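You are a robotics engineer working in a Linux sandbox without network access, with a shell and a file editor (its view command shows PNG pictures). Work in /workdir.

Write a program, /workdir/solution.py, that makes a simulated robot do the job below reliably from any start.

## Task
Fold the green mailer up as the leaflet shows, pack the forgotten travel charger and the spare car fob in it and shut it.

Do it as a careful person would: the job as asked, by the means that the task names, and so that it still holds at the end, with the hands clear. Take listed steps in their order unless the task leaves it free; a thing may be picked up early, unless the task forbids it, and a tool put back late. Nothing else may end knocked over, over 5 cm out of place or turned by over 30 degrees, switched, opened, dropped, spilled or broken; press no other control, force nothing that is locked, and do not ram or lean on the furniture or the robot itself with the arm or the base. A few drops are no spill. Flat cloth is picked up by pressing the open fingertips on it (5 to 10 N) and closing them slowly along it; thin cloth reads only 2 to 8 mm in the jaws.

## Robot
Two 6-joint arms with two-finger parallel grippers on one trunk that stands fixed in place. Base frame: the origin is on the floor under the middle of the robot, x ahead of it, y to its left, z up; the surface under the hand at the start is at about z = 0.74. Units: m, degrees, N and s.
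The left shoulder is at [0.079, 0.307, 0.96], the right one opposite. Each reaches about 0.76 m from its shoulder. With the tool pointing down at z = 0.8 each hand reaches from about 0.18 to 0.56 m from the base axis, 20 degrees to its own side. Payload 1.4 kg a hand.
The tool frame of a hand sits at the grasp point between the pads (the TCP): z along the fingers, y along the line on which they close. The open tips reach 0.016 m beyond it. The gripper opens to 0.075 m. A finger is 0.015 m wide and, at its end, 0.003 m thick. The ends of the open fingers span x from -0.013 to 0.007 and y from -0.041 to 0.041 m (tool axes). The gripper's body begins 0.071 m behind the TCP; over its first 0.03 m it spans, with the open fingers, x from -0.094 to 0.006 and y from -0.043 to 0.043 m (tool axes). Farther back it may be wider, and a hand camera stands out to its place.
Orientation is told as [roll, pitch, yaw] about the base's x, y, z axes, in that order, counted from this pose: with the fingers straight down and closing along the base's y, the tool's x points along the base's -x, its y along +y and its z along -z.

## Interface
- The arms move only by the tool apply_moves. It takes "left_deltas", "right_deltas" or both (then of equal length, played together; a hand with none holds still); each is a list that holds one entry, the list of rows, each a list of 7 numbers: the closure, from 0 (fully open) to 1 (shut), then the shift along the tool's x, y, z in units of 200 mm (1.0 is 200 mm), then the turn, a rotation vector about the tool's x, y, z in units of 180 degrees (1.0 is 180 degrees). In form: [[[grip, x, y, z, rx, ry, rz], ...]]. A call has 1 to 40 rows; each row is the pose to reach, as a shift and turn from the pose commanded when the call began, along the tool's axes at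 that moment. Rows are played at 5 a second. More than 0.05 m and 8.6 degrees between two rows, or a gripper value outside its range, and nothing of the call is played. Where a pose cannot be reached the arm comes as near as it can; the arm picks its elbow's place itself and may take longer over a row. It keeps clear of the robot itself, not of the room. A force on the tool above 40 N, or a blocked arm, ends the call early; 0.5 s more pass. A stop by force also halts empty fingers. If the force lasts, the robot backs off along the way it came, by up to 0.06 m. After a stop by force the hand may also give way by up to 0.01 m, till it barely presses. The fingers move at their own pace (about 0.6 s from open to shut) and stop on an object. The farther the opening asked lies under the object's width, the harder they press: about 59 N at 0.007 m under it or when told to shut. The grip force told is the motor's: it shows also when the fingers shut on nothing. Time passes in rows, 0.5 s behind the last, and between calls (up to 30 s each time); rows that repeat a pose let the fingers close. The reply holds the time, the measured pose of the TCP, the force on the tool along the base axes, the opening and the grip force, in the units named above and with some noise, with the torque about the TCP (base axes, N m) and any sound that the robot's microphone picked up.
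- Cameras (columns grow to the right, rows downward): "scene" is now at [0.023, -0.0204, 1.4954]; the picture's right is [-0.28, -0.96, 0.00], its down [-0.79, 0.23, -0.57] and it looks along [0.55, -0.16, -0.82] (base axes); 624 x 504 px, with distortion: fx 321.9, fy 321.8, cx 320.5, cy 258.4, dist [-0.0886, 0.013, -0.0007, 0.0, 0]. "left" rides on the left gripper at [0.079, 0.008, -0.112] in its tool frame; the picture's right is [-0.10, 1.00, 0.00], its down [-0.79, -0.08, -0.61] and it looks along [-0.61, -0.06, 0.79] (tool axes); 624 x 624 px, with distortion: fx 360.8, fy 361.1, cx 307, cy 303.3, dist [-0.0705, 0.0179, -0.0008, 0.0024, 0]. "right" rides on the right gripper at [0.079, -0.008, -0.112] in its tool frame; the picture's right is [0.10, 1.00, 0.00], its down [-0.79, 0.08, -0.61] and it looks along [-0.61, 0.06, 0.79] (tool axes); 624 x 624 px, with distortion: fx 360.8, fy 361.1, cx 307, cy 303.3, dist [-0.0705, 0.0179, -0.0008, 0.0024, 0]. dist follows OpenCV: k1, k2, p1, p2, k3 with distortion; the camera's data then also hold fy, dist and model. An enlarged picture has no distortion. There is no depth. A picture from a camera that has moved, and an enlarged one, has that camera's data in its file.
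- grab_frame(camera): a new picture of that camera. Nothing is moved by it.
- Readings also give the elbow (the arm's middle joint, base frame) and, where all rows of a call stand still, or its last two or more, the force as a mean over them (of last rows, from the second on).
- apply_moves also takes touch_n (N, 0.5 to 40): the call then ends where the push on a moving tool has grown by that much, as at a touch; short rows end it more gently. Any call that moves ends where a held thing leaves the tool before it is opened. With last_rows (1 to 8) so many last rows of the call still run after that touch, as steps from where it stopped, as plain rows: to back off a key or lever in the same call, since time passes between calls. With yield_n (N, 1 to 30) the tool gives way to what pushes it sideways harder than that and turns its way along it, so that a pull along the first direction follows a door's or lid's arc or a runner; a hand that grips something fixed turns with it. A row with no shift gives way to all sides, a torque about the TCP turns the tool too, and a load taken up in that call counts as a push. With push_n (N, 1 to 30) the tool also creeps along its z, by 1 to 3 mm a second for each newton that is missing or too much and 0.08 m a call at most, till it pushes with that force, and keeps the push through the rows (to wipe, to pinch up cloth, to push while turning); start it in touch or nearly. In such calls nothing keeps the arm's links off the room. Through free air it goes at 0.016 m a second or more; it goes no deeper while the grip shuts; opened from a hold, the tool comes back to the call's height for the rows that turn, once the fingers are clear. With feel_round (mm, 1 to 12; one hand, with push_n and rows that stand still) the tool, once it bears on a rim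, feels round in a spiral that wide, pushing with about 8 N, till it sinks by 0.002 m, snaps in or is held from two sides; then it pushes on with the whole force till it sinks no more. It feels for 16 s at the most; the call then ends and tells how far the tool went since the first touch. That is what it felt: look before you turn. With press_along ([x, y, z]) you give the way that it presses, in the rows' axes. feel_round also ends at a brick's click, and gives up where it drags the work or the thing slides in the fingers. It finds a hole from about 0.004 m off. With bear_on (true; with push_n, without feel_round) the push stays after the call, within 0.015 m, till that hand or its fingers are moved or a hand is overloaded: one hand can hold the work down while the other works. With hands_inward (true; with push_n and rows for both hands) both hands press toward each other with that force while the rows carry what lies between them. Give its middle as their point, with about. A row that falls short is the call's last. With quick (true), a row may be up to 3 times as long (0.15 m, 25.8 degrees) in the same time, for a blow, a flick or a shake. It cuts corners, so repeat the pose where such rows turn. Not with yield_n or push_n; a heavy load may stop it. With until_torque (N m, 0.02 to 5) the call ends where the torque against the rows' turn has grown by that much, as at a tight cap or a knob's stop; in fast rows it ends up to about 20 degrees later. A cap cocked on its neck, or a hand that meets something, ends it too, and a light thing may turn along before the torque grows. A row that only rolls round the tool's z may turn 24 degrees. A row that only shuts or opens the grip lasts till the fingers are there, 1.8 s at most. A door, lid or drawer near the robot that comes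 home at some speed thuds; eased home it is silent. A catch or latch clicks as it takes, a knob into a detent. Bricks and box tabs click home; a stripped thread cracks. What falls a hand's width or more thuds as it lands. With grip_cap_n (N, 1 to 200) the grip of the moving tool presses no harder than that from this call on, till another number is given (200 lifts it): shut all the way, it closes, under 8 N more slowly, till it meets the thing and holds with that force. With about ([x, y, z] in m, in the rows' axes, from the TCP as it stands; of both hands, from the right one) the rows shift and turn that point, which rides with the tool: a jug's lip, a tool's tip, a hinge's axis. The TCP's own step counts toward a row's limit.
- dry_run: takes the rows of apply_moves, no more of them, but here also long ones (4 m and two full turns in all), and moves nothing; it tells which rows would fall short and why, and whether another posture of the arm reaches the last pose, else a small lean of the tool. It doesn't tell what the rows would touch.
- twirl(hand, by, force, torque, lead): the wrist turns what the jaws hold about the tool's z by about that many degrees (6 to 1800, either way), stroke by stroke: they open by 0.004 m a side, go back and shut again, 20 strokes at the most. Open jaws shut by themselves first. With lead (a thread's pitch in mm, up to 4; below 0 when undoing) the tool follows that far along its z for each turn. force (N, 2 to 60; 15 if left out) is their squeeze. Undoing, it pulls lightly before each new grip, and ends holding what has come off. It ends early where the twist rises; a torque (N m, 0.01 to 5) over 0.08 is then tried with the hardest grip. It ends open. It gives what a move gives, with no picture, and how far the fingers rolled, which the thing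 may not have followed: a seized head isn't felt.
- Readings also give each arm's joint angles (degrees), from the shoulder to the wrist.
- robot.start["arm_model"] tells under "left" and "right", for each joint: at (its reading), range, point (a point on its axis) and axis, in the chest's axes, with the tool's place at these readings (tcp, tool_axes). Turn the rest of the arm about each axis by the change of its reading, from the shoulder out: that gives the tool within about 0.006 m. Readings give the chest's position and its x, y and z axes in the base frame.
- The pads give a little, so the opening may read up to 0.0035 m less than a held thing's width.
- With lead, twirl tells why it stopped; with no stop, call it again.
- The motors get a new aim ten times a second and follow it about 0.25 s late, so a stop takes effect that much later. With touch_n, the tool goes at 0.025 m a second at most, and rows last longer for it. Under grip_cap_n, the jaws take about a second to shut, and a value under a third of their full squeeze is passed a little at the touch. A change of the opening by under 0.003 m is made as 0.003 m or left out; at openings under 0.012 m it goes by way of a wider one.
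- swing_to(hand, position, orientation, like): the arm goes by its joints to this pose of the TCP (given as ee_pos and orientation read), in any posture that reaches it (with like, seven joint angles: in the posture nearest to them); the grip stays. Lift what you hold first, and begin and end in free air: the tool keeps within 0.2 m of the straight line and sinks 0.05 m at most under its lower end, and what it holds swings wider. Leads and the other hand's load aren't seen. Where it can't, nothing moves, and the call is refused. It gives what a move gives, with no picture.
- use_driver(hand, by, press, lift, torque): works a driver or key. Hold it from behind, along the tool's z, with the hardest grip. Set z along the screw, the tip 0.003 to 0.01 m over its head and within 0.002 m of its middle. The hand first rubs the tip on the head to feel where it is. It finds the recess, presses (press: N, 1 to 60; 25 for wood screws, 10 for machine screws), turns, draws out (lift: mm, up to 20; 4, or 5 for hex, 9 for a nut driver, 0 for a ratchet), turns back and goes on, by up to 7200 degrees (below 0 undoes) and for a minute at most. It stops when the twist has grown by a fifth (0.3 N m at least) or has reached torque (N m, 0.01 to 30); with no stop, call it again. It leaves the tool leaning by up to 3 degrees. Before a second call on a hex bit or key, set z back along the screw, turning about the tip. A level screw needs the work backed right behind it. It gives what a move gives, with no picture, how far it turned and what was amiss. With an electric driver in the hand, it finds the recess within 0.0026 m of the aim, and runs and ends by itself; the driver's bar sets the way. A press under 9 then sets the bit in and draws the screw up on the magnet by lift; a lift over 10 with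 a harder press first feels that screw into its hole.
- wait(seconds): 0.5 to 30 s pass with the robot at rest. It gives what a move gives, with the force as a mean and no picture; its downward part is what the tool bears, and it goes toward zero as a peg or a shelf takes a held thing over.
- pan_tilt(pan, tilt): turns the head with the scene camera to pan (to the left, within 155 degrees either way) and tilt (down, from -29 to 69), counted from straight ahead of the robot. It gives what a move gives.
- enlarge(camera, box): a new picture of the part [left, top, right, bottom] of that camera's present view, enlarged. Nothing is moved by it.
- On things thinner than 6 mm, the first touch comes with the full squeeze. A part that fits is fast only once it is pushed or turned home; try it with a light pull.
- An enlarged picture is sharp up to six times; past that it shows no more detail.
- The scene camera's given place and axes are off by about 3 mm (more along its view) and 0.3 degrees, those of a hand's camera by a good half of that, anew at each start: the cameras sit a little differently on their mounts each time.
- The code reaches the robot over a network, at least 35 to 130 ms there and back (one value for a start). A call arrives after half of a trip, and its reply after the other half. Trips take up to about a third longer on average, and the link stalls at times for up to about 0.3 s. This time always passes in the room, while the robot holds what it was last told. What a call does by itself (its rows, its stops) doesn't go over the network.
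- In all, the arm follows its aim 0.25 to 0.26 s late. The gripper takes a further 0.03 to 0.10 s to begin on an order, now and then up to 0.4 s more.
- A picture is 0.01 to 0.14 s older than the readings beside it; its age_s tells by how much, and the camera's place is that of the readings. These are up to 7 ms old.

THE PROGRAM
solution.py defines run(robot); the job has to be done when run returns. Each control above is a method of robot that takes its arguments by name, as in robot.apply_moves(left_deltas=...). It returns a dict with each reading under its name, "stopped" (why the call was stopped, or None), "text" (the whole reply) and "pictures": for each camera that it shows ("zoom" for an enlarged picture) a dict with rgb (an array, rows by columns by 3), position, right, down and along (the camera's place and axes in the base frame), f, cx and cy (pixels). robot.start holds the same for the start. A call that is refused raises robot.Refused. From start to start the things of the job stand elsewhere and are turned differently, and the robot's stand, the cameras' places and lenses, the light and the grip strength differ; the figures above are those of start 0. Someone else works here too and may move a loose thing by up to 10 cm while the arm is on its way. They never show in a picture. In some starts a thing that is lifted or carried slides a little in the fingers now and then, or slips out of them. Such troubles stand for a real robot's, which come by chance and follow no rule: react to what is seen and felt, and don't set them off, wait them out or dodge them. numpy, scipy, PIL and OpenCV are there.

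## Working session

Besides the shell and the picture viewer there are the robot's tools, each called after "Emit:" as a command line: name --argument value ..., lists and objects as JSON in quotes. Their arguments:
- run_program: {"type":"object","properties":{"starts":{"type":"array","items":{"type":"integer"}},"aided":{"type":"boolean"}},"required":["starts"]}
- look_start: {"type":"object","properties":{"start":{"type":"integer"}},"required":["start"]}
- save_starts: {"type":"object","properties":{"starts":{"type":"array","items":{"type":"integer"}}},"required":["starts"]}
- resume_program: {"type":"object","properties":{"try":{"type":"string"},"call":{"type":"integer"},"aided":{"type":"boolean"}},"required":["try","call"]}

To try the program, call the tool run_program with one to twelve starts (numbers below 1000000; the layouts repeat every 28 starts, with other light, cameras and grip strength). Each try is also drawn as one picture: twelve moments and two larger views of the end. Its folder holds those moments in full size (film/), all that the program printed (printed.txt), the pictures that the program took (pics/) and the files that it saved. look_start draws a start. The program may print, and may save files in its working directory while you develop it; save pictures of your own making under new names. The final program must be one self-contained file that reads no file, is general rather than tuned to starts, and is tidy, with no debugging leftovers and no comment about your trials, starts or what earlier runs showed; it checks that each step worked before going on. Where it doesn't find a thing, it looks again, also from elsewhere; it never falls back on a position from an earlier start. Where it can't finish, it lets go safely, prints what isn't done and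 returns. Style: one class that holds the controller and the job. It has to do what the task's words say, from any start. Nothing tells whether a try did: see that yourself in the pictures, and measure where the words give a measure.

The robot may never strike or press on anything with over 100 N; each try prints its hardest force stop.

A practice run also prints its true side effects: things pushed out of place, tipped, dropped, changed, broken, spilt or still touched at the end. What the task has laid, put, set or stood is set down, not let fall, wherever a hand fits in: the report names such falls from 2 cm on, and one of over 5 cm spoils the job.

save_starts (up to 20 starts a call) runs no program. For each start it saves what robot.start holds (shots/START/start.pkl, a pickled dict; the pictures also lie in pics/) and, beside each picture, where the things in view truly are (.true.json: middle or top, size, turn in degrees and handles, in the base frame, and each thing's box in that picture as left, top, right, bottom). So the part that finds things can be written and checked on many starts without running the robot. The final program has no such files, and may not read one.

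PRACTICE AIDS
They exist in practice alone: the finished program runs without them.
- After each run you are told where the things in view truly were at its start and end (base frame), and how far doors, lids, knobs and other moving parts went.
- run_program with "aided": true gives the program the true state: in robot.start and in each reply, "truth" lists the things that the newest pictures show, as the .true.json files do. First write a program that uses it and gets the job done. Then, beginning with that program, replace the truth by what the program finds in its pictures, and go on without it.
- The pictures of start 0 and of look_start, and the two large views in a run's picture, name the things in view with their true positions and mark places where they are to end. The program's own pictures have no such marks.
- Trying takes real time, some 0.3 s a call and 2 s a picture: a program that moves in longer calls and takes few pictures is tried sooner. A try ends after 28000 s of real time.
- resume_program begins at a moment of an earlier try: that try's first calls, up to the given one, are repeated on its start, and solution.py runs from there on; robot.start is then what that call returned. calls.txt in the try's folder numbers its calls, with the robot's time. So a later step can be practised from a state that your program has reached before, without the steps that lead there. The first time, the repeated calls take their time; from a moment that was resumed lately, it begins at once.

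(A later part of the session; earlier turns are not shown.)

View /workdir/tmp/a.png

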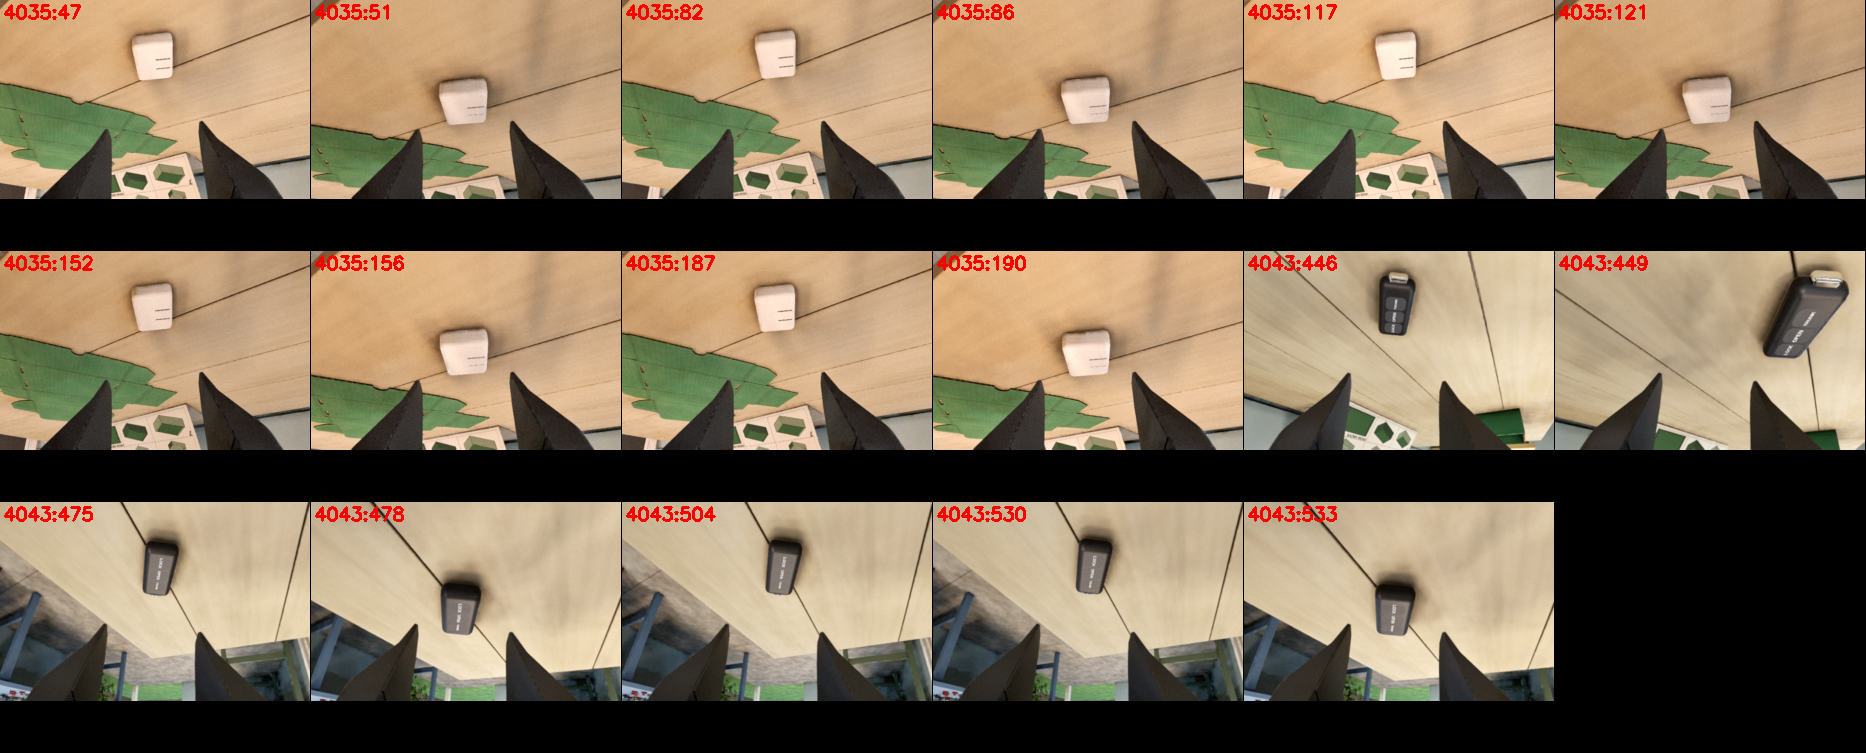

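```bash
cd /workdir; cmp job.py solution.py && echo same; wc -l src/*; cat src/d_track*
```

```text
same
  186 src/a_head.py
  336 src/b_arms.py
  323 src/c_eyes.py
  236 src/d_track.py
  471 src/e_fold.py
   75 src/f_job.py
 1627 total
    # ------------------------------------------------------------------ keeping track

    def glances(self):
        """Yields the usual view of the table, and then views with the head and the hands elsewhere."""
        yield self.grab()
        for pan, way in ((0, REST._replace(at=vec(300, 290, 290))), (30, REST), (-30, REST)):
            self.move(dict.fromkeys(HANDS, [way]), 230, AHEAD)
            self.call("pan_tilt", pan=pan, tilt=HEAD_TILT)
            view = self.grab()
            try:
                yield view
            finally:
                self.call("pan_tilt", pan=0, tilt=HEAD_TILT)

    def survey(self):
        """Finds the flat mailer and the free room on the table, and chooses where to fold."""
        self.rest()
        self.call("pan_tilt", pan=0, tilt=HEAD_TILT)
        self.mailer = next(filter(None, map(self.find_blank, self.glances())), None)
        if self.mailer is None:
            raise RuntimeError("no flat green mailer is to be seen")
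        self.overview = self.grab()
        self.look()
        self.read_table(self.overview)
        self.lid_hand = "right" if abs(wrap(self.mailer["yaw"])) > 90 else "left"
        self.goal = {"x": np.clip(self.front_edge + 80, 397, 420), "y": 40 * SIDE[self.lid_hand],
                     "yaw": -90 - 90 * SIDE[self.lid_hand]}

    def relocate(self):
        """Searches the whole picture for a mailer that may have moved far."""
        view = self.grab()
        for span in (130, 40):
            self.mailer = self.scan(view, self.mailer, {
                key: (self.mailer[key] - span * scale, self.mailer[key] + span * scale)
                for key, scale in (("x", 1), ("y", 1), ("yaw", 0.35))})

    def look(self, ranges=None):
        """Brings the mailer's state up to date. `ranges` names the creases that have been worked on."""
        ranges = {name: span for name, span in (ranges or {}).items() if name not in self.fixed}
        for again in (False, True):
            if again:
                self.relocate()
            corners = np.vstack(self.outlines(self.mailer))
            view = self.enlarge(np.vstack([corners + (35, 35, 20), corners - (35, 35, 0)]))
            loose = [name for name in CREASES if name not in self.fixed]
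            state = {**self.mailer, **{name: 0.0 for name in loose if abs(self.mailer[name]) < 5}}
            spread = {"x": 10, "y": 10, "yaw": 3}
            spread.update({name: 2.5 if state[name] == 0 else 6 for name in loose})
            spread.update(dict.fromkeys(ranges, 8))
            state = self.scan(view, state, ranges)
            state = self.refine(view, state, spread)[0]
            state = self.scan(view, state, ranges)
            state, _, support = self.refine(view, state, spread)
            plain = (self.silhouette(view, state) > 0) & ~self.label_pixels(view, state)
            wood_share = cv2.morphologyEx(view["warm"], cv2.MORPH_OPEN, np.ones((7, 7)))[plain].mean()
            if wood_share < 0.08 and sum(support.values()) > 25:
                self.mailer = state
                return
        raise RuntimeError("the mailer does not look as it should")

    def look_from_side(self, hand):
        """Reads the angles of the lid and the tuck flap with a hand's camera, as the head sees the flap badly."""
        self.move({hand: [SIDE_VIEW] * 2})
        view = self.hand_view(hand)
        self.stand_by(hand)
        state = self.scan(view, {**self.mailer, **dict.fromkeys(CAMERA_SHIFT + CAMERA_TURN, 0.0)}, {"tuck": (20, 120)})
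        state = self.refine(view, state, {**dict.fromkeys(CAMERA_SHIFT, 4), **dict.fromkeys(CAMERA_TURN, 1),
                                          "lid": 5, "tuck": 10})[0]
        self.mailer.update(lid=state["lid"] + 1, tuck=state["tuck"])

    def apart(self, frame):
        """How far the mailer is from a frame, and how far it is turned from it."""
        return (np.hypot(frame["x"] - self.mailer["x"], frame["y"] - self.mailer["y"]),
                abs(wrap(frame["yaw"] - self.mailer["yaw"])))

    def near_goal(self, distance, angle):
        return all(np.less(self.apart(self.goal), (distance, angle)))

    def toward_goal(self, share):
        """The mailer's state a share of the way to its goal."""
        way = {key: self.goal[key] - self.mailer[key] for key in ("x", "y", "yaw")}
        way["yaw"] = wrap(way["yaw"])
        return {**self.mailer, **{key: self.mailer[key] + share * part for key, part in way.items()}}

    def find_item(self, name):
        """Looks for an item on the table: its place as a frame with u along its length."""
        self.rest()
        for view in self.glances():
            for middle in (spot for light in (1, 1.3, 0.7) for spot in self.item_candidates(view, name, light)[:3]):
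                close = self.enlarge(middle + 70 * np.array([U, V, -U, -V]), view)
                frame, match = self.fit_item(close, name, {"x": middle[0], "y": middle[1], "yaw": 0})
                if match > 0.75:
                    return frame
        raise RuntimeError(f"the {name} is not to be seen")

    # ------------------------------------------------------------------ handling the items

    def clearance(self):
        """How far each cell of the table is from where the mailer and the hands still have to go."""
        xs, ys = self.cells[..., 0] - self.goal["x"], np.abs(self.cells[..., 1])
        needed = np.hypot(xs, ys) < 130
        if len(self.rolled) < 2:
            needed = (np.hypot(xs, (ys - 20).clip(0)) < 245) | (ys < np.where(np.abs(xs - 30) < 80, 410, 145))
        needed = needed.astype(np.uint8)
        for share in np.linspace(0, 1, 9):
            for outline in self.outlines(self.toward_goal(share)):
                cv2.fillPoly(needed, [((outline - self.cells[0, 0])[:, 1::-1] / 4).astype(np.int32)], 1)
        return 4 * cv2.distanceTransform(1 - needed, cv2.DIST_L2, 5)

    @staticmethod
    def hover(way):
        return shifted(backed(way, 30), 0, 0, 75)

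    def can_go(self, hand, path):
        """Whether the arm gets through waypoints of the frame AHEAD without meeting the robot itself."""
        if min(self.plan(hand, way)[1] for way in path) < 5:
            return False
        poses = [(*self.forward(hand, self.plan(hand, way)[0])[:2], way.gap) for way in path]
        return "fall short" not in self.call("dry_run", **self.deltas({hand: poses}, len(poses)))["text"]

    def grasp(self, hand, frame, lean=30, skew=0):
        """The waypoint in an item's frame at which a hand can take it, or None.
        Without skew the jaws shut on its long sides."""
        def lens(grip):
            way = self.placed(hand, grip, frame)
            return way.at + way.axes @ (79, 0, -128)

        grips = [Way(7 * UP, tool(camera, lean), OPEN) for camera in (skew, skew + 180)]
        for grip in sorted(grips, key=lambda grip: np.linalg.norm((lens(grip) - SHOULDER)[:2])):
            way = self.placed(hand, grip, frame)
            if lens(grip)[1] > 185 and self.can_go(hand, [self.hover(way), way, shifted(way, -8, -12, -3)]):
                return grip
        return None

    def is_gone(self, view, name, frame):
        """Whether bare table shows where an item's top should be."""
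        top = ITEMS[name] * np.array([(u, v, 1) for u in np.linspace(-0.4, 0.4, 9) for v in np.linspace(-0.3, 0.3, 5)])
        pixels = self.project(view, top @ spin(UP, frame["yaw"]).T + (frame["x"], frame["y"], TABLE))
        return self.sample(view["warm"], pixels).mean() > 0.3

    def take(self, hand, name, frame, grip):
        """Aims at an item with the hand's camera and grips it. Returns the waypoint of the grip."""
        self.move({hand: [self.hover(self.placed(hand, grip, frame))] * 3}, 230, AHEAD)
        frame, match = self.fit_item(self.hand_view(hand), name, frame, 8)
        way = self.placed(hand, grip, frame)
        if match > 0.65:
            self.move({hand: [shifted(backed(way, 20), 0, 0, 20)] * 2}, 130, AHEAD)
        if match <= 0.65 or self.is_gone(self.hand_view(hand), name, frame):
            raise RuntimeError(f"the {name} is no longer where it was seen")
        self.move({hand: [backed(way, 20), way]}, 100, AHEAD)
        if self.where(hand, frame=AHEAD).at[2] > way.at[2] + 7:
            raise RuntimeError(f"the fingers did not get down beside the {name}")
        way = way._replace(gap=0)
        self.move({hand: [way]}, frame=AHEAD, squeeze=ITEM_GRIP)
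        if not ITEMS[name][1] - 6 < self.width(hand) < OPEN - 6:
            raise RuntimeError(f"the jaws did not shut on the {name}")
        self.loads[hand] = way
        return way

    def set_down(self, hand, way, frame):
        """Lowers the held item till it bears on what is under it, and lets go."""
        self.move({hand: [way._replace(force=-2 * UP)] * 2}, 60, frame, squeeze=ITEM_GRIP)
        way = way._replace(gap=self.width(hand) + 11)
        self.move({hand: [way] * 3 + [shifted(way, 0, -5, 105)]}, 130, frame, squeeze=ITEM_GRIP)
        del self.loads[hand]

    def park(self, name, frame):
        """Carries an item low over the table to the nearest spot that is out of the way and easy to reach."""
        hands = sorted(HANDS, key=lambda hand: SIDE[hand] * (frame["y"] + 60))
        skews = [turn + skew for skew in (0, -15, 15, -30, 30, -45, 45) for turn in SQUARE_GRIPS[name]]
        choices = ((hand, lean, skew) for hand in hands for skew in skews for lean in (30, 45, 10)
                   if self.grasp(hand, frame, lean, skew))
        hand, lean, skew = next(choices, (None, 0, 0))
        if hand is None:
            raise RuntimeError(f"the {name} is out of reach")
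        spots = self.cells[::3, ::3][(np.minimum(self.clearance() - 62, self.room - 55) > 0)[::3, ::3]]
        outward = spots[:, :2] - (SHOULDER[1], -SIDE[hand] * SHOULDER[0])
        distance = np.linalg.norm(outward, axis=1)
        cost = np.hypot(spots[:, 0] - frame["x"], spots[:, 1] - frame["y"]) + np.abs(distance - 400).clip(70)
        cost[(distance > 540) | (distance < 300) | (SIDE[hand] * spots[:, 1] > -150)] = np.inf
        places = ({"x": spots[k, 0], "y": spots[k, 1], "yaw": bearing(outward[k])}
                  for k in np.argsort(cost)[:60] if np.isfinite(cost[k]))
        place = next((place for place in places if self.grasp(hand, place) and self.grasp(hand, place, lean)), None)
        if place is None:
            raise RuntimeError(f"there is no free spot for the {name}")
        source = self.take(hand, name, frame, self.grasp(hand, frame, lean, skew))
        target = self.placed(hand, self.grasp(hand, place, lean), place)._replace(gap=0)
        self.move({hand: [shifted(source, 0, 0, 16), shifted(target, 0, 0, 16)]}, 150, AHEAD, squeeze=ITEM_GRIP)
        self.set_down(hand, target, AHEAD)

    def make_handy(self, name):
        """Sees to it that an item lies out of the way and easy to take.
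        Returns the hand for it, its frame and the grip."""
        for _ in range(3):
            frame = self.find_item(name)
            hand = "left" if frame["y"] > 0 else "right"
            cell = (vec(frame["y"], frame["x"]) - self.cells[0, 0, 1::-1]) / 4
            grip = next(filter(None, (self.grasp(hand, frame, skew=turn) for turn in SQUARE_GRIPS[name])), None)
            if grip and self.sample(self.clearance(), cell[None], 99)[0] > 45:
                return hand, frame, grip
            self.park(name, frame)
        raise RuntimeError(f"the {name} does not stay out of the way")

    def pack(self, name):
        """Sets an item on the box's floor, the charger to the left and the fob to the right."""
        self.release()
        if self.is_packed(name):
            return
        hand, frame, grip = self.make_handy(name)
        source = self.take(hand, name, frame, grip)
        if min(abs(self.width(hand) + 1 - side) for side in ITEMS[name][:2]) > 5:
            raise RuntimeError(f"the {name} sits askew in the jaws")
        place = Way(vec(31 * SIDE[hand] * (1 if name == "fob" else -1), 4, 10), tool(-90, 30))
        lifted, beside = shifted(source, 0, 0, 16), self.placed(hand, place._replace(at=vec(240, -25, 25)))
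        aside = shifted(lifted, max(beside.at[0] - lifted.at[0], 0), 0, 0)
        self.move({hand: [lifted, aside, beside]}, 170, AHEAD, squeeze=ITEM_GRIP)
        self.look()
        self.move({hand: [place._replace(at=vec(160, -12, 25)), place._replace(at=vec(145, -8, 96)),
                          shifted(place, 0, -10, 86), shifted(place, 0, 0, 25)]}, 150, squeeze=ITEM_GRIP)
        self.set_down(hand, place, None)
        self.stand_by(hand)
        self.look()
        if not self.is_packed(name):
            raise RuntimeError(f"the {name} is not to be seen in the box")

    def is_packed(self, name):
        """Whether the item shows on the box's floor."""
        axes, origin = self.panel_frames(self.mailer)["base"]
        floor = np.array([(u, v, 15) for u in range(-78, 79, 3) for v in range(-22, 50, 3)]) @ axes.T + origin
        view = self.enlarge(floor)
        pixels = self.project(view, floor)
        brightness = (self.sample(view["rgb"], pixels) / view["wood"]).max(axis=1)
        alike = brightness > 0.6 if name == "charger" else brightness < 0.45
        alike &= self.sample(view["green"], pixels) < 0.5
        return 9 * alike.sum() > 0.3 * ITEMS[name][0] * ITEMS[name][1]
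```

```bash
cd /workdir; cat src/b_arms*
```

```text
class MailerJob:
    """The two-arm controller, the eyes and the steps of the job."""

    def __init__(self, robot):
        self.robot = robot
        self.reading = robot.start
        self.arms = {hand: self.arm_model(robot.start, hand) for hand in HANDS}
        self.command = {hand: (*self.read_pose(hand), OPEN) for hand in HANDS}
        self.posture = {hand: self.arms[hand]["at"] for hand in HANDS}
        self.errors = {hand: np.zeros(15) for hand in HANDS}  # joints, stand, camera shift and turn
        self.sightings = {hand: [] for hand in HANDS}
        self.held = None  # the Hold by which one hand keeps the mailer in place for the other
        self.loads = {}  # hand -> the waypoint at which it took the item that it carries
        self.clicks = 0
        self.wood = {}
        self.marks = self.edge_marks()
        grid = np.meshgrid(np.arange(100, 900, 4.0), np.arange(-720, 720, 4.0), indexing="ij")
        self.cells = np.dstack([*grid, np.full_like(grid[0], TABLE)])
        self.overview = self.room = self.front_edge = self.back_limit = None
        self.mailer = self.goal = self.lid_hand = None
        self.rolled = set()  # the sides whose inner wall has been rolled in
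        self.fixed = set()  # the creases that are out of sight and no longer move

    # ------------------------------------------------------------------ arms

    def call(self, name, **arguments):
        try:
            reply = getattr(self.robot, name)(**arguments)
        except self.robot.Refused as refusal:
            raise RuntimeError(f"{name} was refused: {refusal}") from None
        if "left_ee_pos" in reply:
            self.reading = reply
        for line in reply.get("text", "").splitlines():
            if line.startswith("heard"):
                self.clicks += line.count("click")
        return reply

    @staticmethod
    def arm_model(start, hand):
        model = start["arm_model"][hand]
        chest_axes, chest = np.array(start["chest axes"]), vec(*start["chest position"])
        limits = np.array(model["range"], float)[JOINTS]
        limits[2, 1] -= 7  # a fully folded elbow brings the forearm onto the upper arm
        return {
            "at": np.array(model["at"])[JOINTS],
            "limits": limits,
            "points": 1000 * (np.array(model["point"])[JOINTS] @ chest_axes + chest),
            "axes": unit(np.array(model["axis"])[JOINTS] @ chest_axes),
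            "tcp": 1000 * (model["tcp"] @ chest_axes + chest),
            "tool": Rotation.from_matrix((model["tool_axes"] @ chest_axes).T).as_matrix(),
        }

    def forward(self, hand, joints):
        """The TCP, the tool's axes and the Jacobian (per radian) at these joint angles."""
        arm = self.arms[hand]
        turn, shift, points, axes = np.eye(3), np.zeros(3), [], []
        for point, axis, change in zip(arm["points"], arm["axes"], joints - arm["at"]):
            points.append(turn @ point + shift)
            axes.append(turn @ axis)
            step = spin(axis, change)
            shift, turn = shift + turn @ (point - step @ point), turn @ step
        tcp = turn @ arm["tcp"] + shift
        return tcp, turn @ arm["tool"], np.hstack([np.cross(axes, tcp - np.array(points)), axes]).T

    def inverse(self, hand, tcp, axes):
        """Joint angles for a pose, and how many degrees they keep from their limits (below 0: out of reach)."""
        weights = vec(1, 1, 1, 200, 200, 200)
        limits = self.arms[hand]["limits"]
        for joints in (self.posture[hand], vec(0, 30, 85, 40, 90, 0)):
            for _ in range(40):
                reached, reached_axes, jacobian = self.forward(hand, joints)
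                miss = weights * np.r_[tcp - reached, np.radians(turn_of(axes @ reached_axes.T))]
                if np.linalg.norm(miss) < 0.02:
                    break
                jacobian = weights[:, None] * jacobian
                step = np.degrees(np.linalg.solve(jacobian.T @ jacobian + 10 * np.eye(6), jacobian.T @ miss))
                joints = joints + step * min(1, 20 / np.abs(step).max())
            margin = min((joints - limits[:, 0]).min(), (limits[:, 1] - joints).min())
            if np.linalg.norm(miss) < 1 and margin > -10:
                return joints, margin
        return joints, -99

    def read_pose(self, hand):
        axes = Rotation.from_euler("xyz", self.reading[f"{hand}_orientation"], degrees=True).as_matrix()
        return 1000 * vec(*self.reading[f"{hand}_ee_pos"]), axes * (-1, 1, -1)

    def read_joints(self, hand):
        return self.inverse(hand, *self.read_pose(hand))[0]

    def width(self, hand):
        return 1000 * self.reading[f"{hand}_grip_width"]

    def site(self):
        """The mailer's frame, turned by quarter turns so that v points away from the robot."""
        return dict(self.mailer, yaw=(self.mailer["yaw"] + 45) % 90 - 135)

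    def placed(self, hand, way, frame=None):
        """A waypoint of a frame (the site's if none is given), told in the frame AHEAD."""
        frame = frame or self.site()
        turn = spin(UP, SIDE[hand] * wrap(frame["yaw"] + 90))
        return way._replace(at=turn @ way.at + (-SIDE[hand] * frame["y"], frame["x"], 0),
                            axes=turn @ way.axes, force=turn @ way.force)

    def plan(self, hand, way):
        """The joint angles to ask for so that the soft arm truly gets to a waypoint of the frame AHEAD
        and pushes as told there, and their margin to the limits."""
        way, to_base = mirrored(way) if hand == "left" else way, spin(UP, -90)
        axes, force = to_base @ way.axes, to_base @ way.force
        lever, errors = axes @ way.point, self.errors[hand]
        joints, margin = self.inverse(hand, to_base @ way.at + TABLE * UP - lever - errors[6:9], axes)
        torques = self.forward(hand, joints)[2].T @ np.r_[force, np.cross(lever, force)]
        joints = joints - errors[:6] + np.degrees(torques / STIFFNESS)
        limits = self.arms[hand]["limits"]
        return joints, margin if margin == -99 else min((joints - limits[:, 0]).min(),
                                                        (limits[:, 1] - joints).min())

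    def joints_for(self, hand, way):
        """The joint angles for a waypoint of the frame AHEAD. At the end of its reach the hand leans a little."""
        axis = unit(np.cross(SHOULDER - way.at, way.axes[:, 2]))
        for lean in (0, 4, -4, 8, -8, 12, -12, 16):
            joints, margin = self.plan(hand, way._replace(axes=spin(axis, lean) @ way.axes))
            if margin > 1:
                return joints
        raise RuntimeError(f"the {hand} hand cannot reach a place on its path")

    def where(self, hand, point=(0, 0, TIP), frame=None):
        """The waypoint at which the hand truly is."""
        errors, to_ahead = self.errors[hand], spin(UP, 90)
        tcp, axes, _ = self.forward(hand, self.read_joints(hand) + errors[:6])
        point = vec(*point) * (1, SIDE[hand], 1)
        way = Way(to_ahead @ (tcp + errors[6:9] + axes @ point - TABLE * UP), to_ahead @ axes,
                  self.command[hand][2], point)
        way = mirrored(way) if hand == "left" else way
        origin = self.placed(hand, Way(np.zeros(3), np.eye(3)), frame)
        return way._replace(at=(way.at - origin.at) @ origin.axes, axes=origin.axes.T @ way.axes)

    def move(self, paths, speed=180, frame=None, **manner):
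        """Runs the hands' paths together, waypoint for waypoint."""
        goals = {}
        for hand, path in paths.items():
            goals[hand] = []
            for way in path + path[-1:] * (max(map(len, paths.values())) - len(path)):
                joints = self.posture[hand] = self.joints_for(hand, self.placed(hand, way, frame))
                goals[hand].append((*self.forward(hand, joints)[:2], way.gap))
        self.play(goals, speed, **manner)

    def rows_through(self, goals, speed, glide):
        """Cuts the way through commanded poses (TCP, axes, gap) into rows. The jaws go to each pose's gap
        at once, or on the way there with `glide`."""
        rows = {hand: [self.command[hand]] for hand in goals}
        for leg in zip(*goals.values()):
            starts = [rows[hand][-1] for hand in goals]
            turns = [turn_of(start[1].T @ goal[1]) for start, goal in zip(starts, leg)]
            count = int(np.ceil(max(1, *(np.linalg.norm(turn) / min(8, speed / 10) for turn in turns),
                                    *(5 * np.linalg.norm(goal[0] - start[0]) / speed
                                      for start, goal in zip(starts, leg)))))
            for hand, start, goal, turn in zip(goals, starts, leg, turns):
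                rows[hand] += [(start[0] + share * (goal[0] - start[0]), start[1] @ spin(turn, share),
                                start[2] + (share if glide else 1) * (goal[2] - start[2]))
                               for share in np.arange(1, count + 1) / count]
        return {hand: rows[hand][1:] for hand in goals}

    def deltas(self, rows, count):
        """The first rows of each hand in the form that the robot takes."""
        arguments = {}
        for hand in rows:
            origin, axes, _ = self.command[hand]
            arguments[f"{hand}_deltas"] = [[
                np.r_[np.clip(1 - gap / OPEN, 0, 1), (tcp - origin) @ axes / 200,
                      turn_of(axes.T @ turn) / 180].tolist() for tcp, turn, gap in rows[hand][:count]]]
        return arguments

    def play(self, goals, speed, squeeze=FULL_GRIP, glide=False, partly=False):
        """Moves through commanded poses as far as they are in reach; with `partly` that is enough. Card that
        was caught between the fingers and comes free stops a call, but not the move."""
        rows, freed = self.rows_through(goals, speed, glide), 0
        while any(rows.values()):
            short = re.findall(r"fall short: rows? (\d+)", self.call("dry_run", **self.deltas(rows, 40))["text"])
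            count = min(map(int, short), default=41) - 1
            stop = count and self.call("apply_moves", grip_cap_n=squeeze, **self.deltas(rows, count))["stopped"]
            if stop:
                row = int(re.search(r"row (\d+)|$", stop)[1] or count) - 1
                self.command.update({hand: (*self.read_pose(hand), rows[hand][row][2]) for hand in rows})
                freed += 1
                if "left the tool" not in stop or self.loads or freed > 3:
                    raise RuntimeError(f"a move was cut short: {stop}")
                rows = self.rows_through({hand: rows[hand][row:] for hand in rows}, speed, glide)
                continue
            if count:
                self.command.update({hand: rows[hand][:count][-1] for hand in rows})
                rows = {hand: rows[hand][count:] for hand in rows}
            if short:
                if partly:
                    return
                raise RuntimeError("a pose on the way is out of reach")

    def wait(self, seconds):
        self.call("wait", seconds=seconds)

    def feel_table(self, hand, way):
        """Takes the height at which a fingertip bears on the table as that waypoint's true height."""
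        self.errors[hand][8] -= np.clip(self.where(hand, way.point).at[2] - way.at[2], -6, 6)

    def stand_by(self, *hands, camera=0):
        """Brings hands that are in free air beside the mailer, out of the camera's way."""
        way = Way(vec(270, 375, 175), tool(camera, 30 + camera / 4.5))
        self.move({hand: [way] for hand in hands or HANDS}, 230, AHEAD)

    def rest(self):
        """Brings both hands from free air to the sides, so that the whole table is in view."""
        self.move(dict.fromkeys(HANDS, [REST]), 230, AHEAD)

    def settle(self, hand):
        """Swings a hand to its rest, which also makes the commanded pose known exactly."""
        joints = self.posture[hand] = self.plan(hand, REST)[0]
        tcp, axes, _ = self.forward(hand, joints)
        orientation = Rotation.from_matrix(axes * (-1, 1, -1)).as_euler("xyz", degrees=True)
        self.call("swing_to", hand=hand, position=(tcp / 1000).tolist(), orientation=orientation.tolist(),
                  like=np.insert(joints, 2, 0).tolist())
        self.command[hand] = (tcp, axes, self.command[hand][2])

    def put_back(self, hand):
        """Sets an item that is still in the hand down where it was taken."""
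        source, here = self.loads[hand], self.where(hand, frame=AHEAD)
        if self.width(hand) > 25:
            rise = 100 - here.at[2] if here.at[2] > 40 or here.at[0] < 120 else 0
            try:
                path = [shifted(here, 0, 0, rise), shifted(source, 0, 0, 16 + rise)]
                self.move({hand: path}, 150, AHEAD, squeeze=ITEM_GRIP)
                self.set_down(hand, source, AHEAD)
            except RuntimeError as trouble:
                print(f"while putting an item back, {trouble}")
        self.loads.pop(hand, None)

    def retreat(self, hand):
        """Takes the load off a hand, opens it, and draws it back along its fingers, up and aside."""
        def go(*poses):
            try:
                self.play({hand: poses}, 150, squeeze=LIGHT_GRIP, partly=True)
            except RuntimeError as trouble:
                print(f"while drawing back, {trouble}")
            return self.command[hand][0]

        (tcp, axes), gap = self.read_pose(hand), self.command[hand][2]
        go((tcp, axes, gap), (tcp, axes, gap))
        if gap < self.width(hand) - 1:
            gap = min(OPEN, self.width(hand) + 25)
        go(*[(tcp, axes, gap)] * 3)
        if abs(tcp[1]) < 250 or tcp[2] < TABLE + 160:
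            x, y, z = go((tcp - 70 * axes[:, 2], axes, gap))
            x, y, z = go((vec(min(x, 430), y, max(z, TABLE + (275 if abs(y) < 190 else 130))), axes, gap))
            go((vec(max(x, 350), -SIDE[hand] * max(280, -SIDE[hand] * y), z), axes, gap))

    def withdraw(self):
        """Lets go and takes both hands, from wherever they are, back to their rest; a holding hand goes last."""
        hands = (OTHER[self.held.hand], self.held.hand) if self.held else HANDS
        self.held = None
        for hand in hands:
            if hand in self.loads:
                self.put_back(hand)
            self.retreat(hand)
            self.settle(hand)

    # ------------------------------------------------------------------ calibration

    def true_camera(self, hand, errors, joints, mount):
        """Place and axes (as rows) of a hand's camera, given its nominal mount in the tool's frame."""
        tcp, axes, _ = self.forward(hand, joints + errors[:6])
        return (tcp + errors[6:9] + axes @ (mount[0] + errors[9:12]),
                mount[1] @ (axes @ spin(errors[12:])).T)

    def hand_view(self, hand):
        """A picture of a hand's camera with the place that it truly has, as far as that is known."""
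        picture = self.call("grab_frame", camera=hand)["pictures"][hand]
        tcp, axes = self.read_pose(hand)
        joints = self.read_joints(hand)
        mount = ((1000 * vec(*picture["position"]) - tcp) @ axes,
                 np.array([picture["right"], picture["down"], picture["along"]]) @ axes)
        place, rows = self.true_camera(hand, self.errors[hand], joints, mount)
        picture = dict(picture, position=place / 1000, right=rows[0], down=rows[1], along=rows[2])
        return dict(self.take_view(hand, picture), joints=joints, mount=mount)

    def sight_blank(self, hand):
        """Works out from the flat mailer where a hand's camera is, and notes that."""
        view = self.hand_view(hand)
        state = {**self.mailer, **dict.fromkeys(CAMERA_SHIFT + CAMERA_TURN, 0.0)}
        if len(self.sightings[hand]) < 3:
            state = self.scan(view, state, {**dict.fromkeys(CAMERA_TURN, (-10, 10)),
                                            **dict.fromkeys(CAMERA_SHIFT, (-25, 25))})
        spread = {**dict.fromkeys(CAMERA_SHIFT, 20), **dict.fromkeys(CAMERA_TURN, 6)}
        for _ in range(2):
            state, covariance, support = self.refine(view, state, spread)
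        if sum(support.values()) > 60:
            seen = self.adjusted(view, state)
            noise = covariance + np.diag(np.repeat([1.2, 0.3], 3) ** 2)
            self.sightings[hand].append((view["joints"], view["mount"], seen["place"], seen["axes"],
                                         np.linalg.inv(np.linalg.cholesky(noise))))

    def fit_errors(self, hand):
        """Fits the arm's errors to all sightings. Returns each sighting's misfit in units of its noise."""
        spread = np.repeat([2.5, 3.0, 6.0, 1.5, 0.2], 3)

        def misses(scaled):
            parts = []
            for joints, mount, place, axes, weight in self.sightings[hand]:
                model_place, model_axes = self.true_camera(hand, scaled * spread, joints, mount)
                parts.append(weight @ np.r_[place - model_place, turn_of(axes.T @ model_axes)])
            return np.concatenate(parts + [scaled])

        fit = least_squares(misses, self.errors[hand] / spread, loss="soft_l1", f_scale=2)
        self.errors[hand] = fit.x * spread
        return np.sqrt(np.mean(fit.fun[:-15].reshape(-1, 6) ** 2, axis=1))

    def calibrate(self, poses):
        """Shows the flat mailer to both hand cameras from these poses and learns the arms' errors."""
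        frame = dict(AHEAD, y=np.clip(self.mailer["y"], -90, 50))
        before, known = self.mailer, ({hand: self.sightings[hand][:] for hand in HANDS}, dict(self.errors))
        for u, v, z, *attitude in poses:
            self.move(dict.fromkeys(HANDS, [Way(vec(u, v, z), tool(*attitude))] * 3), 230, frame)
            for hand in HANDS:
                self.sight_blank(hand)
                if self.sightings[hand]:
                    self.fit_errors(hand)
        self.stand_by(camera=-90)
        self.look()
        if any(np.greater(self.apart(before), (4, 1.5))):
            self.sightings, self.errors = known
            raise RuntimeError("the mailer has been moved")
        for hand in HANDS:
            if self.sightings[hand]:
                misfit = self.fit_errors(hand)
                self.sightings[hand] = [s for s, m in zip(self.sightings[hand], misfit) if m < 2.5]
            if len(self.sightings[hand]) < 4:
                raise RuntimeError(f"the {hand} hand's camera did not make out the mailer")
            self.fit_errors(hand)
```

```bash
cd /workdir; cat src/f_job.py; grep -n "def " src/c_eyes.py; sed -n '/def take_view/,/def project/p' src/c_eyes.py; sed -n '/def item_pixels/,$p' src/c_eyes.py
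```

```text
    # ------------------------------------------------------------------ the job

    def steps(self):
        """The job's steps, each as: what it is, the action (given the number of tries so far), the creases
        that it moves with the ranges to search for them, and the test of its result."""
        def at_least(name, angle):
            return lambda: self.mailer[name] > angle

        first, second = self.lid_hand, OTHER[self.lid_hand]
        yield Step("learn where the hands truly are", lambda _: self.calibrate(FIRST_SIGHTS))
        for name in ITEMS:
            yield Step(f"clear the {name} out of the way", lambda _, name=name: self.make_handy(name), tries=6)
        yield Step("turn the flat mailer sideways", lambda _: self.drag(), {}, lambda: self.near_goal(12, 4.5), 10)
        yield Step("learn where the hands are over it", lambda _: self.calibrate(SECOND_SIGHTS))
        yield Step("kink the front wall", lambda tries: self.pry(second, 116, 23 + 2 * tries),
                   {"front": (0, 30)}, at_least("front", 6.5), 5)
        yield Step("kink the tuck flap", lambda tries: self.pry(first, 296, 25 + 2 * tries),
                   {"tuck": (0, 30)}, at_least("tuck", 6.5), 5)
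        yield Step("raise the back wall", lambda _: self.raise_back_wall(), {"back": (0, 100)}, at_least("back", 66))
        yield Step("raise the front wall", lambda _: self.raise_front_wall(),
                   {"front": (0, 100)}, at_least("front", 74))
        self.goal = dict(AHEAD, x=397)
        yield Step("turn the mailer to the front", lambda _: self.turn_round(), {"back": (55, 95)},
                   lambda: self.near_goal(25, 8))
        for hand, wall in ((second, "front"), (first, "front"), (first, "back"), (second, "back")):
            ear = f"{hand} {wall} ear"
            yield Step(f"fold in the {ear}", lambda tries, hand=hand, wall=wall: self.fold_ear(hand, wall, 6 * tries),
                       {ear: (0, 130)}, at_least(ear, 82))
        self.goal = dict(AHEAD, x=388)
        for hand in (second, first):
            yield Step(f"roll in the {hand} side", lambda _, hand=hand: self.roll_side(hand),
                       {f"{hand} outer": (0, 92), f"{hand} rim": (0, 70), f"{hand} inner": (0, 70)}, tries=5)
        for name in ITEMS:
            yield Step(f"pack the {name}", lambda _, name=name: self.pack(name), tries=5)
        for hand in HANDS:
            yield Step(f"bend the {hand} wing", lambda tries, hand=hand: self.bend_wing(hand, 5 * tries),
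                       {f"{hand} wing": (0, 130)}, at_least(f"{hand} wing", 87))
        yield Step("bend the tuck flap", lambda _: self.kink_tuck("left"))
        self.fixed.update(("front", "back", "left wing", "right wing"))
        self.mailer.update(front=89.0, back=90.0)
        yield Step("shut the lid", lambda _: self.work_on_lid("left"), {"lid": (0, 94), "tuck": (30, 110)},
                   at_least("lid", 86), 12)

    def attempt(self, step):
        """Does a step till it is seen to have worked, or as often as it may be tried."""
        for tries in range(step.tries):
            try:
                step.action(tries)
                self.look(step.ranges)
                acted = True
            except RuntimeError as trouble:
                print(f"{step.what}: {trouble}")
                self.withdraw()
                self.look(step.ranges)
                acted = False
            if step.test() if step.test else acted:
                return
        raise RuntimeError("it did not work in several tries")

    def run(self):
        doing = "find the mailer"
        try:
            self.survey()
            for step in self.steps():
                doing = step.what
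                self.attempt(step)
            self.rest()
            print("The mailer is folded, packed and shut.")
        except RuntimeError as trouble:
            print(f"Not done: {doing} and all after it ({trouble}).")
            self.withdraw()


def run(robot):
    MailerJob(robot).run()
3:    def take_view(self, camera, picture):
29:    def grab(self, camera="scene"):
32:    def enlarge(self, points, view=None):
43:    def project(view, points):
56:    def sample(image, pixels, outside=0.0):
57:        def read(plane):
65:    def adjusted(view, state):
75:    def edge_marks():
93:    def panel_frames(state):
103:    def outlines(self, state):
107:    def telling_marks(self, state, eye):
133:    def mark_pixels(self, view, state, chosen, points):
140:    def silhouette(self, view, state):
148:    def label_pixels(self, view, state):
156:    def likeness(self, view, state, with_edges):
170:    def scan(self, view, state, ranges):
180:    def find_edges(self, view, state, reach):
200:    def refine(self, view, state, spread):
210:            def misses(trial):
227:    def table_map(self, view, image, height):
231:    def find_blank(self, view):
246:    def read_table(self, view):
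264:    def item_pixels(view, name, wood):
274:    def item_candidates(self, view, name, light):
294:    def fit_item(self, view, name, frame, turn=90):
302:        def cover(points, pose):
307:        def match(pose):
    def take_view(self, camera, picture):
        """A picture with its camera's data in mm and with maps of where it is green or wood-coloured."""
        rgb = cv2.GaussianBlur(picture["rgb"].astype(np.float32), (0, 0), 0.7) + 4
        red, green, blue = rgb[..., 0], rgb[..., 1], rgb[..., 2]
        rival = np.maximum(red, 0.95 * blue)
        view = {
            "rgb": rgb,
            "place": 1000 * vec(*picture["position"]),
            "axes": np.array([picture["right"], picture["down"], picture["along"]], float),
            "focal": vec(picture["f"], picture.get("fy", picture["f"])),
            "centre": vec(picture["cx"], picture["cy"]),
            "dist": vec(*picture.get("dist", [0] * 5)),
            "green": np.clip(((green - rival) / (green + rival) - 0.02) / 0.13, 0, 1),
        }
        if camera != "scene" or camera not in self.wood:
            grid = np.array([(x, y, TABLE) for x in range(340, 640, 10) for y in range(-450, 450, 10)])
            pixels = self.project(view, grid)
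            colours = self.sample(rgb, pixels)[self.sample(view["green"], pixels, 1) < 0.3]
            if len(colours) > 50:
                bright = colours[:, 0] > 0.6 * np.percentile(colours[:, 0], 80)
                self.wood[camera] = np.median(colours[bright], axis=0)
        wood = view["wood"] = self.wood.get(camera, np.median(rgb, axis=(0, 1)))
        warmth = (red - blue) / (red + blue) > 0.5 * (wood[0] - wood[2]) / (wood[0] + wood[2])
        view["warm"] = (warmth & (red > 0.45 * wood[0]) & (view["green"] < 0.5)).astype(np.float32)
        return view

    def grab(self, camera="scene"):
        return self.take_view(camera, self.call("grab_frame", camera=camera)["pictures"][camera])

    def enlarge(self, points, view=None):
        """An enlarged part of the scene camera's view that holds these points."""
        view = view or self.overview
        pixels = self.project(view, points)
        size = vec(*view["green"].shape[::-1])
        half = size / 2 * np.clip((np.ptp(pixels, axis=0) / size).max(), 0.17, 1)
        middle = np.clip((pixels.min(axis=0) + pixels.max(axis=0)) / 2, half, size - half)
        box = [int(edge) for edge in (*(middle - half), *(middle + half))]
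        return self.take_view("scene", self.call("enlarge", camera="scene", box=box)["pictures"]["zoom"])

    @staticmethod
    def project(view, points):
    def item_pixels(view, name, wood):
        """Where the picture is white like the charger, or black and grey like the fob."""
        colour = view["rgb"] / wood
        paleness = np.log(colour[..., 2] / colour[..., 0]) / np.log(wood[0] / wood[2])
        if name == "charger":
            mask = (paleness > 0.42) & (colour[..., 2] > 0.9) & (paleness + colour[..., 2] > 1.85)
        else:
            mask = colour[..., :2].max(axis=-1) < np.where(paleness > 0.7, 0.7, 0.5)
        return (mask & (view["green"] < 0.5)).astype(np.float32)

    def item_candidates(self, view, name, light):
        """Middles of the patches that have the item's colour and about its size, the likeliest first.
        `light` tells how much brighter than the table as a whole the item's place is taken to be."""
        length, width, height = ITEMS[name]
        mask = self.table_map(view, self.item_pixels(view, name, light * view["wood"]), 0.75 * height) > 0.5
        mask = binary_fill_holes(cv2.morphologyEx(mask.astype(np.uint8), cv2.MORPH_CLOSE, np.ones((2, 2))))
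        mask = cv2.morphologyEx(mask.astype(np.uint8), cv2.MORPH_OPEN, np.ones((4, 4)))
        ground = self.table_map(view, np.maximum(view["warm"], view["green"]), 0.75 * height)
        count, labels, stats, _ = cv2.connectedComponentsWithStats(mask)
        found = []
        for label in range(1, count):
            size = stats[label, 4] * 16 / (length * width)
            patch = (labels == label).astype(np.uint8)
            ring = cv2.dilate(patch, np.ones((11, 11))) > cv2.dilate(patch, np.ones((5, 5)))
            middle = self.cells[patch > 0].mean(axis=0)
            within_reach = np.hypot(middle[0] - SHOULDER[1], abs(middle[1]) - SHOULDER[0]) < 720
            if 0.4 < size < 2.2 and ground[ring].mean() > 0.65 and self.room[ring].max() > 0 and within_reach:
                found.append((abs(np.log(size / 1.2)) - ground[ring].mean(), *middle))
        return [vec(*entry[1:]) for entry in sorted(found)]

    def fit_item(self, view, name, frame, turn=90):
        """Fits the item's block to the picture near a frame: its frame and how well it matches (0 to 1).
        Its top has to show in the item's colour; its sides, which lie in the shade, may."""
        length, width, height = ITEMS[name]
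        top = np.array([(a * (length / 2 - 1 - c), b * (width / 2 - 5 + c), height - 1)
                        for a in (-1, 1) for b in (-1, 1) for c in (0, 4)])
        block = np.vstack([top, top * (1.04, 1.04, 0)])

        def cover(points, pose):
            mask = np.zeros(view["green"].shape, np.uint8)
            pixels = self.project(view, points @ spin(UP, pose[2]).T + (pose[0], pose[1], TABLE))
            return cv2.fillConvexPoly(mask, cv2.convexHull(np.round(8 * pixels).astype(np.int32)), 1, shift=3) > 0

        def match(pose):
            face = cover(top, pose)
            return np.count_nonzero(face & seen) / max(np.count_nonzero(face | (seen & ~cover(block, pose))), 1)

        pose = vec(frame["x"], frame["y"], frame["yaw"])
        core, near = (cover(np.array([radius * heading(angle) + 10 * UP for angle in range(0, 360, 20)]), pose)
                      for radius in (22, 62))
        around = near & (view["warm"] > 0)
        wood = np.median(view["rgb"][around], axis=0) if around.sum() > 500 else view["wood"]
        seen = cv2.morphologyEx(self.item_pixels(view, name, wood), cv2.MORPH_CLOSE, np.ones((7, 7))) * near
        seen = cv2.morphologyEx(binary_fill_holes(seen).astype(np.uint8), cv2.MORPH_OPEN, np.ones((7, 7)))
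        labels = cv2.connectedComponents(seen)[1]
        seen = np.isin(labels, labels[core]) & (labels > 0)
        for spans in ((18, 18, turn), (6, 6, turn), (3, 3, 8)):
            for axis, span in enumerate(spans):
                pose = max(pose + np.outer(np.linspace(-span, span, 25), np.eye(3)[axis]), key=match)
        return dict(zip(("x", "y", "yaw"), pose)), match(pose)
```

```bash
cd /workdir; ls | head -50; ls -d */*4045* *4045* 2>/dev/null; D=$(ls -d */070*4045* 2>/dev/null | head -1); echo $D; ls $D; cat $D/printed.txt; wc -l $D/calls.txt; tail -60 $D/calls.txt | cut -c1-200
```

```text
build.sh
dev
job.py
mkdev.sh
pics
runs
shots
solution.py
src
start0
tmp
runs/070_start4045
runs/070_start4045
calls.txt
film
film.png
pics
printed.txt
solution.py
pack the charger: the charger is no longer where it was seen
pack the charger: a pose on the way is out of reach
pack the charger: a pose on the way is out of reach
pack the charger: a pose on the way is out of reach
pack the charger: a pose on the way is out of reach
Not done: pack the charger and all after it (it did not work in several tries).
506 runs/070_start4045/calls.txt
447 460.5 s dry_run
448 463.7 s apply_moves
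449 463.8 s grab_frame
450 464.0 s dry_run
451 465.0 s apply_moves
452 465.1 s dry_run
453 466.1 s apply_moves
454 466.2 s dry_run
455 467.4 s apply_moves
456 467.5 s dry_run
457 468.7 s apply_moves
458 468.8 s dry_run
459 469.6 s apply_moves
460 469.8 s dry_run
461 471.4 s apply_moves
462 473.0 s swing_to
463 473.1 s dry_run
464 474.1 s apply_moves
465 474.2 s dry_run
466 475.4 s apply_moves
467 476.2 s swing_to
468 476.3 s enlarge
469 476.6 s enlarge
470 476.7 s dry_run
471 478.3 s apply_moves
472 478.4 s grab_frame
473 478.6 s enlarge
474 478.8 s dry_run
475 478.9 s dry_run
476 482.1 s apply_moves
477 482.2 s grab_frame
478 482.4 s dry_run
479 483.4 s apply_moves
480 483.6 s dry_run
481 484.6 s apply_moves
482 484.6 s dry_run
483 485.9 s apply_moves
484 485.9 s dry_run
485 487.2 s apply_moves
486 487.2 s dry_run
487 488.1 s apply_moves
488 488.2 s dry_run
489 489.8 s apply_moves
490 491.4 s swing_to
491 491.5 s dry_run
492 492.5 s apply_moves
493 492.6 s dry_run
494 493.8 s apply_moves
495 494.6 s swing_to
496 494.7 s enlarge
497 495.0 s dry_run
498 496.0 s apply_moves
499 496.1 s dry_run
500 497.3 s apply_moves
501 498.1 s swing_to
502 498.2 s dry_run
503 499.2 s apply_moves
504 499.3 s dry_run
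505 500.5 s apply_moves
506 501.3 s swing_to
```

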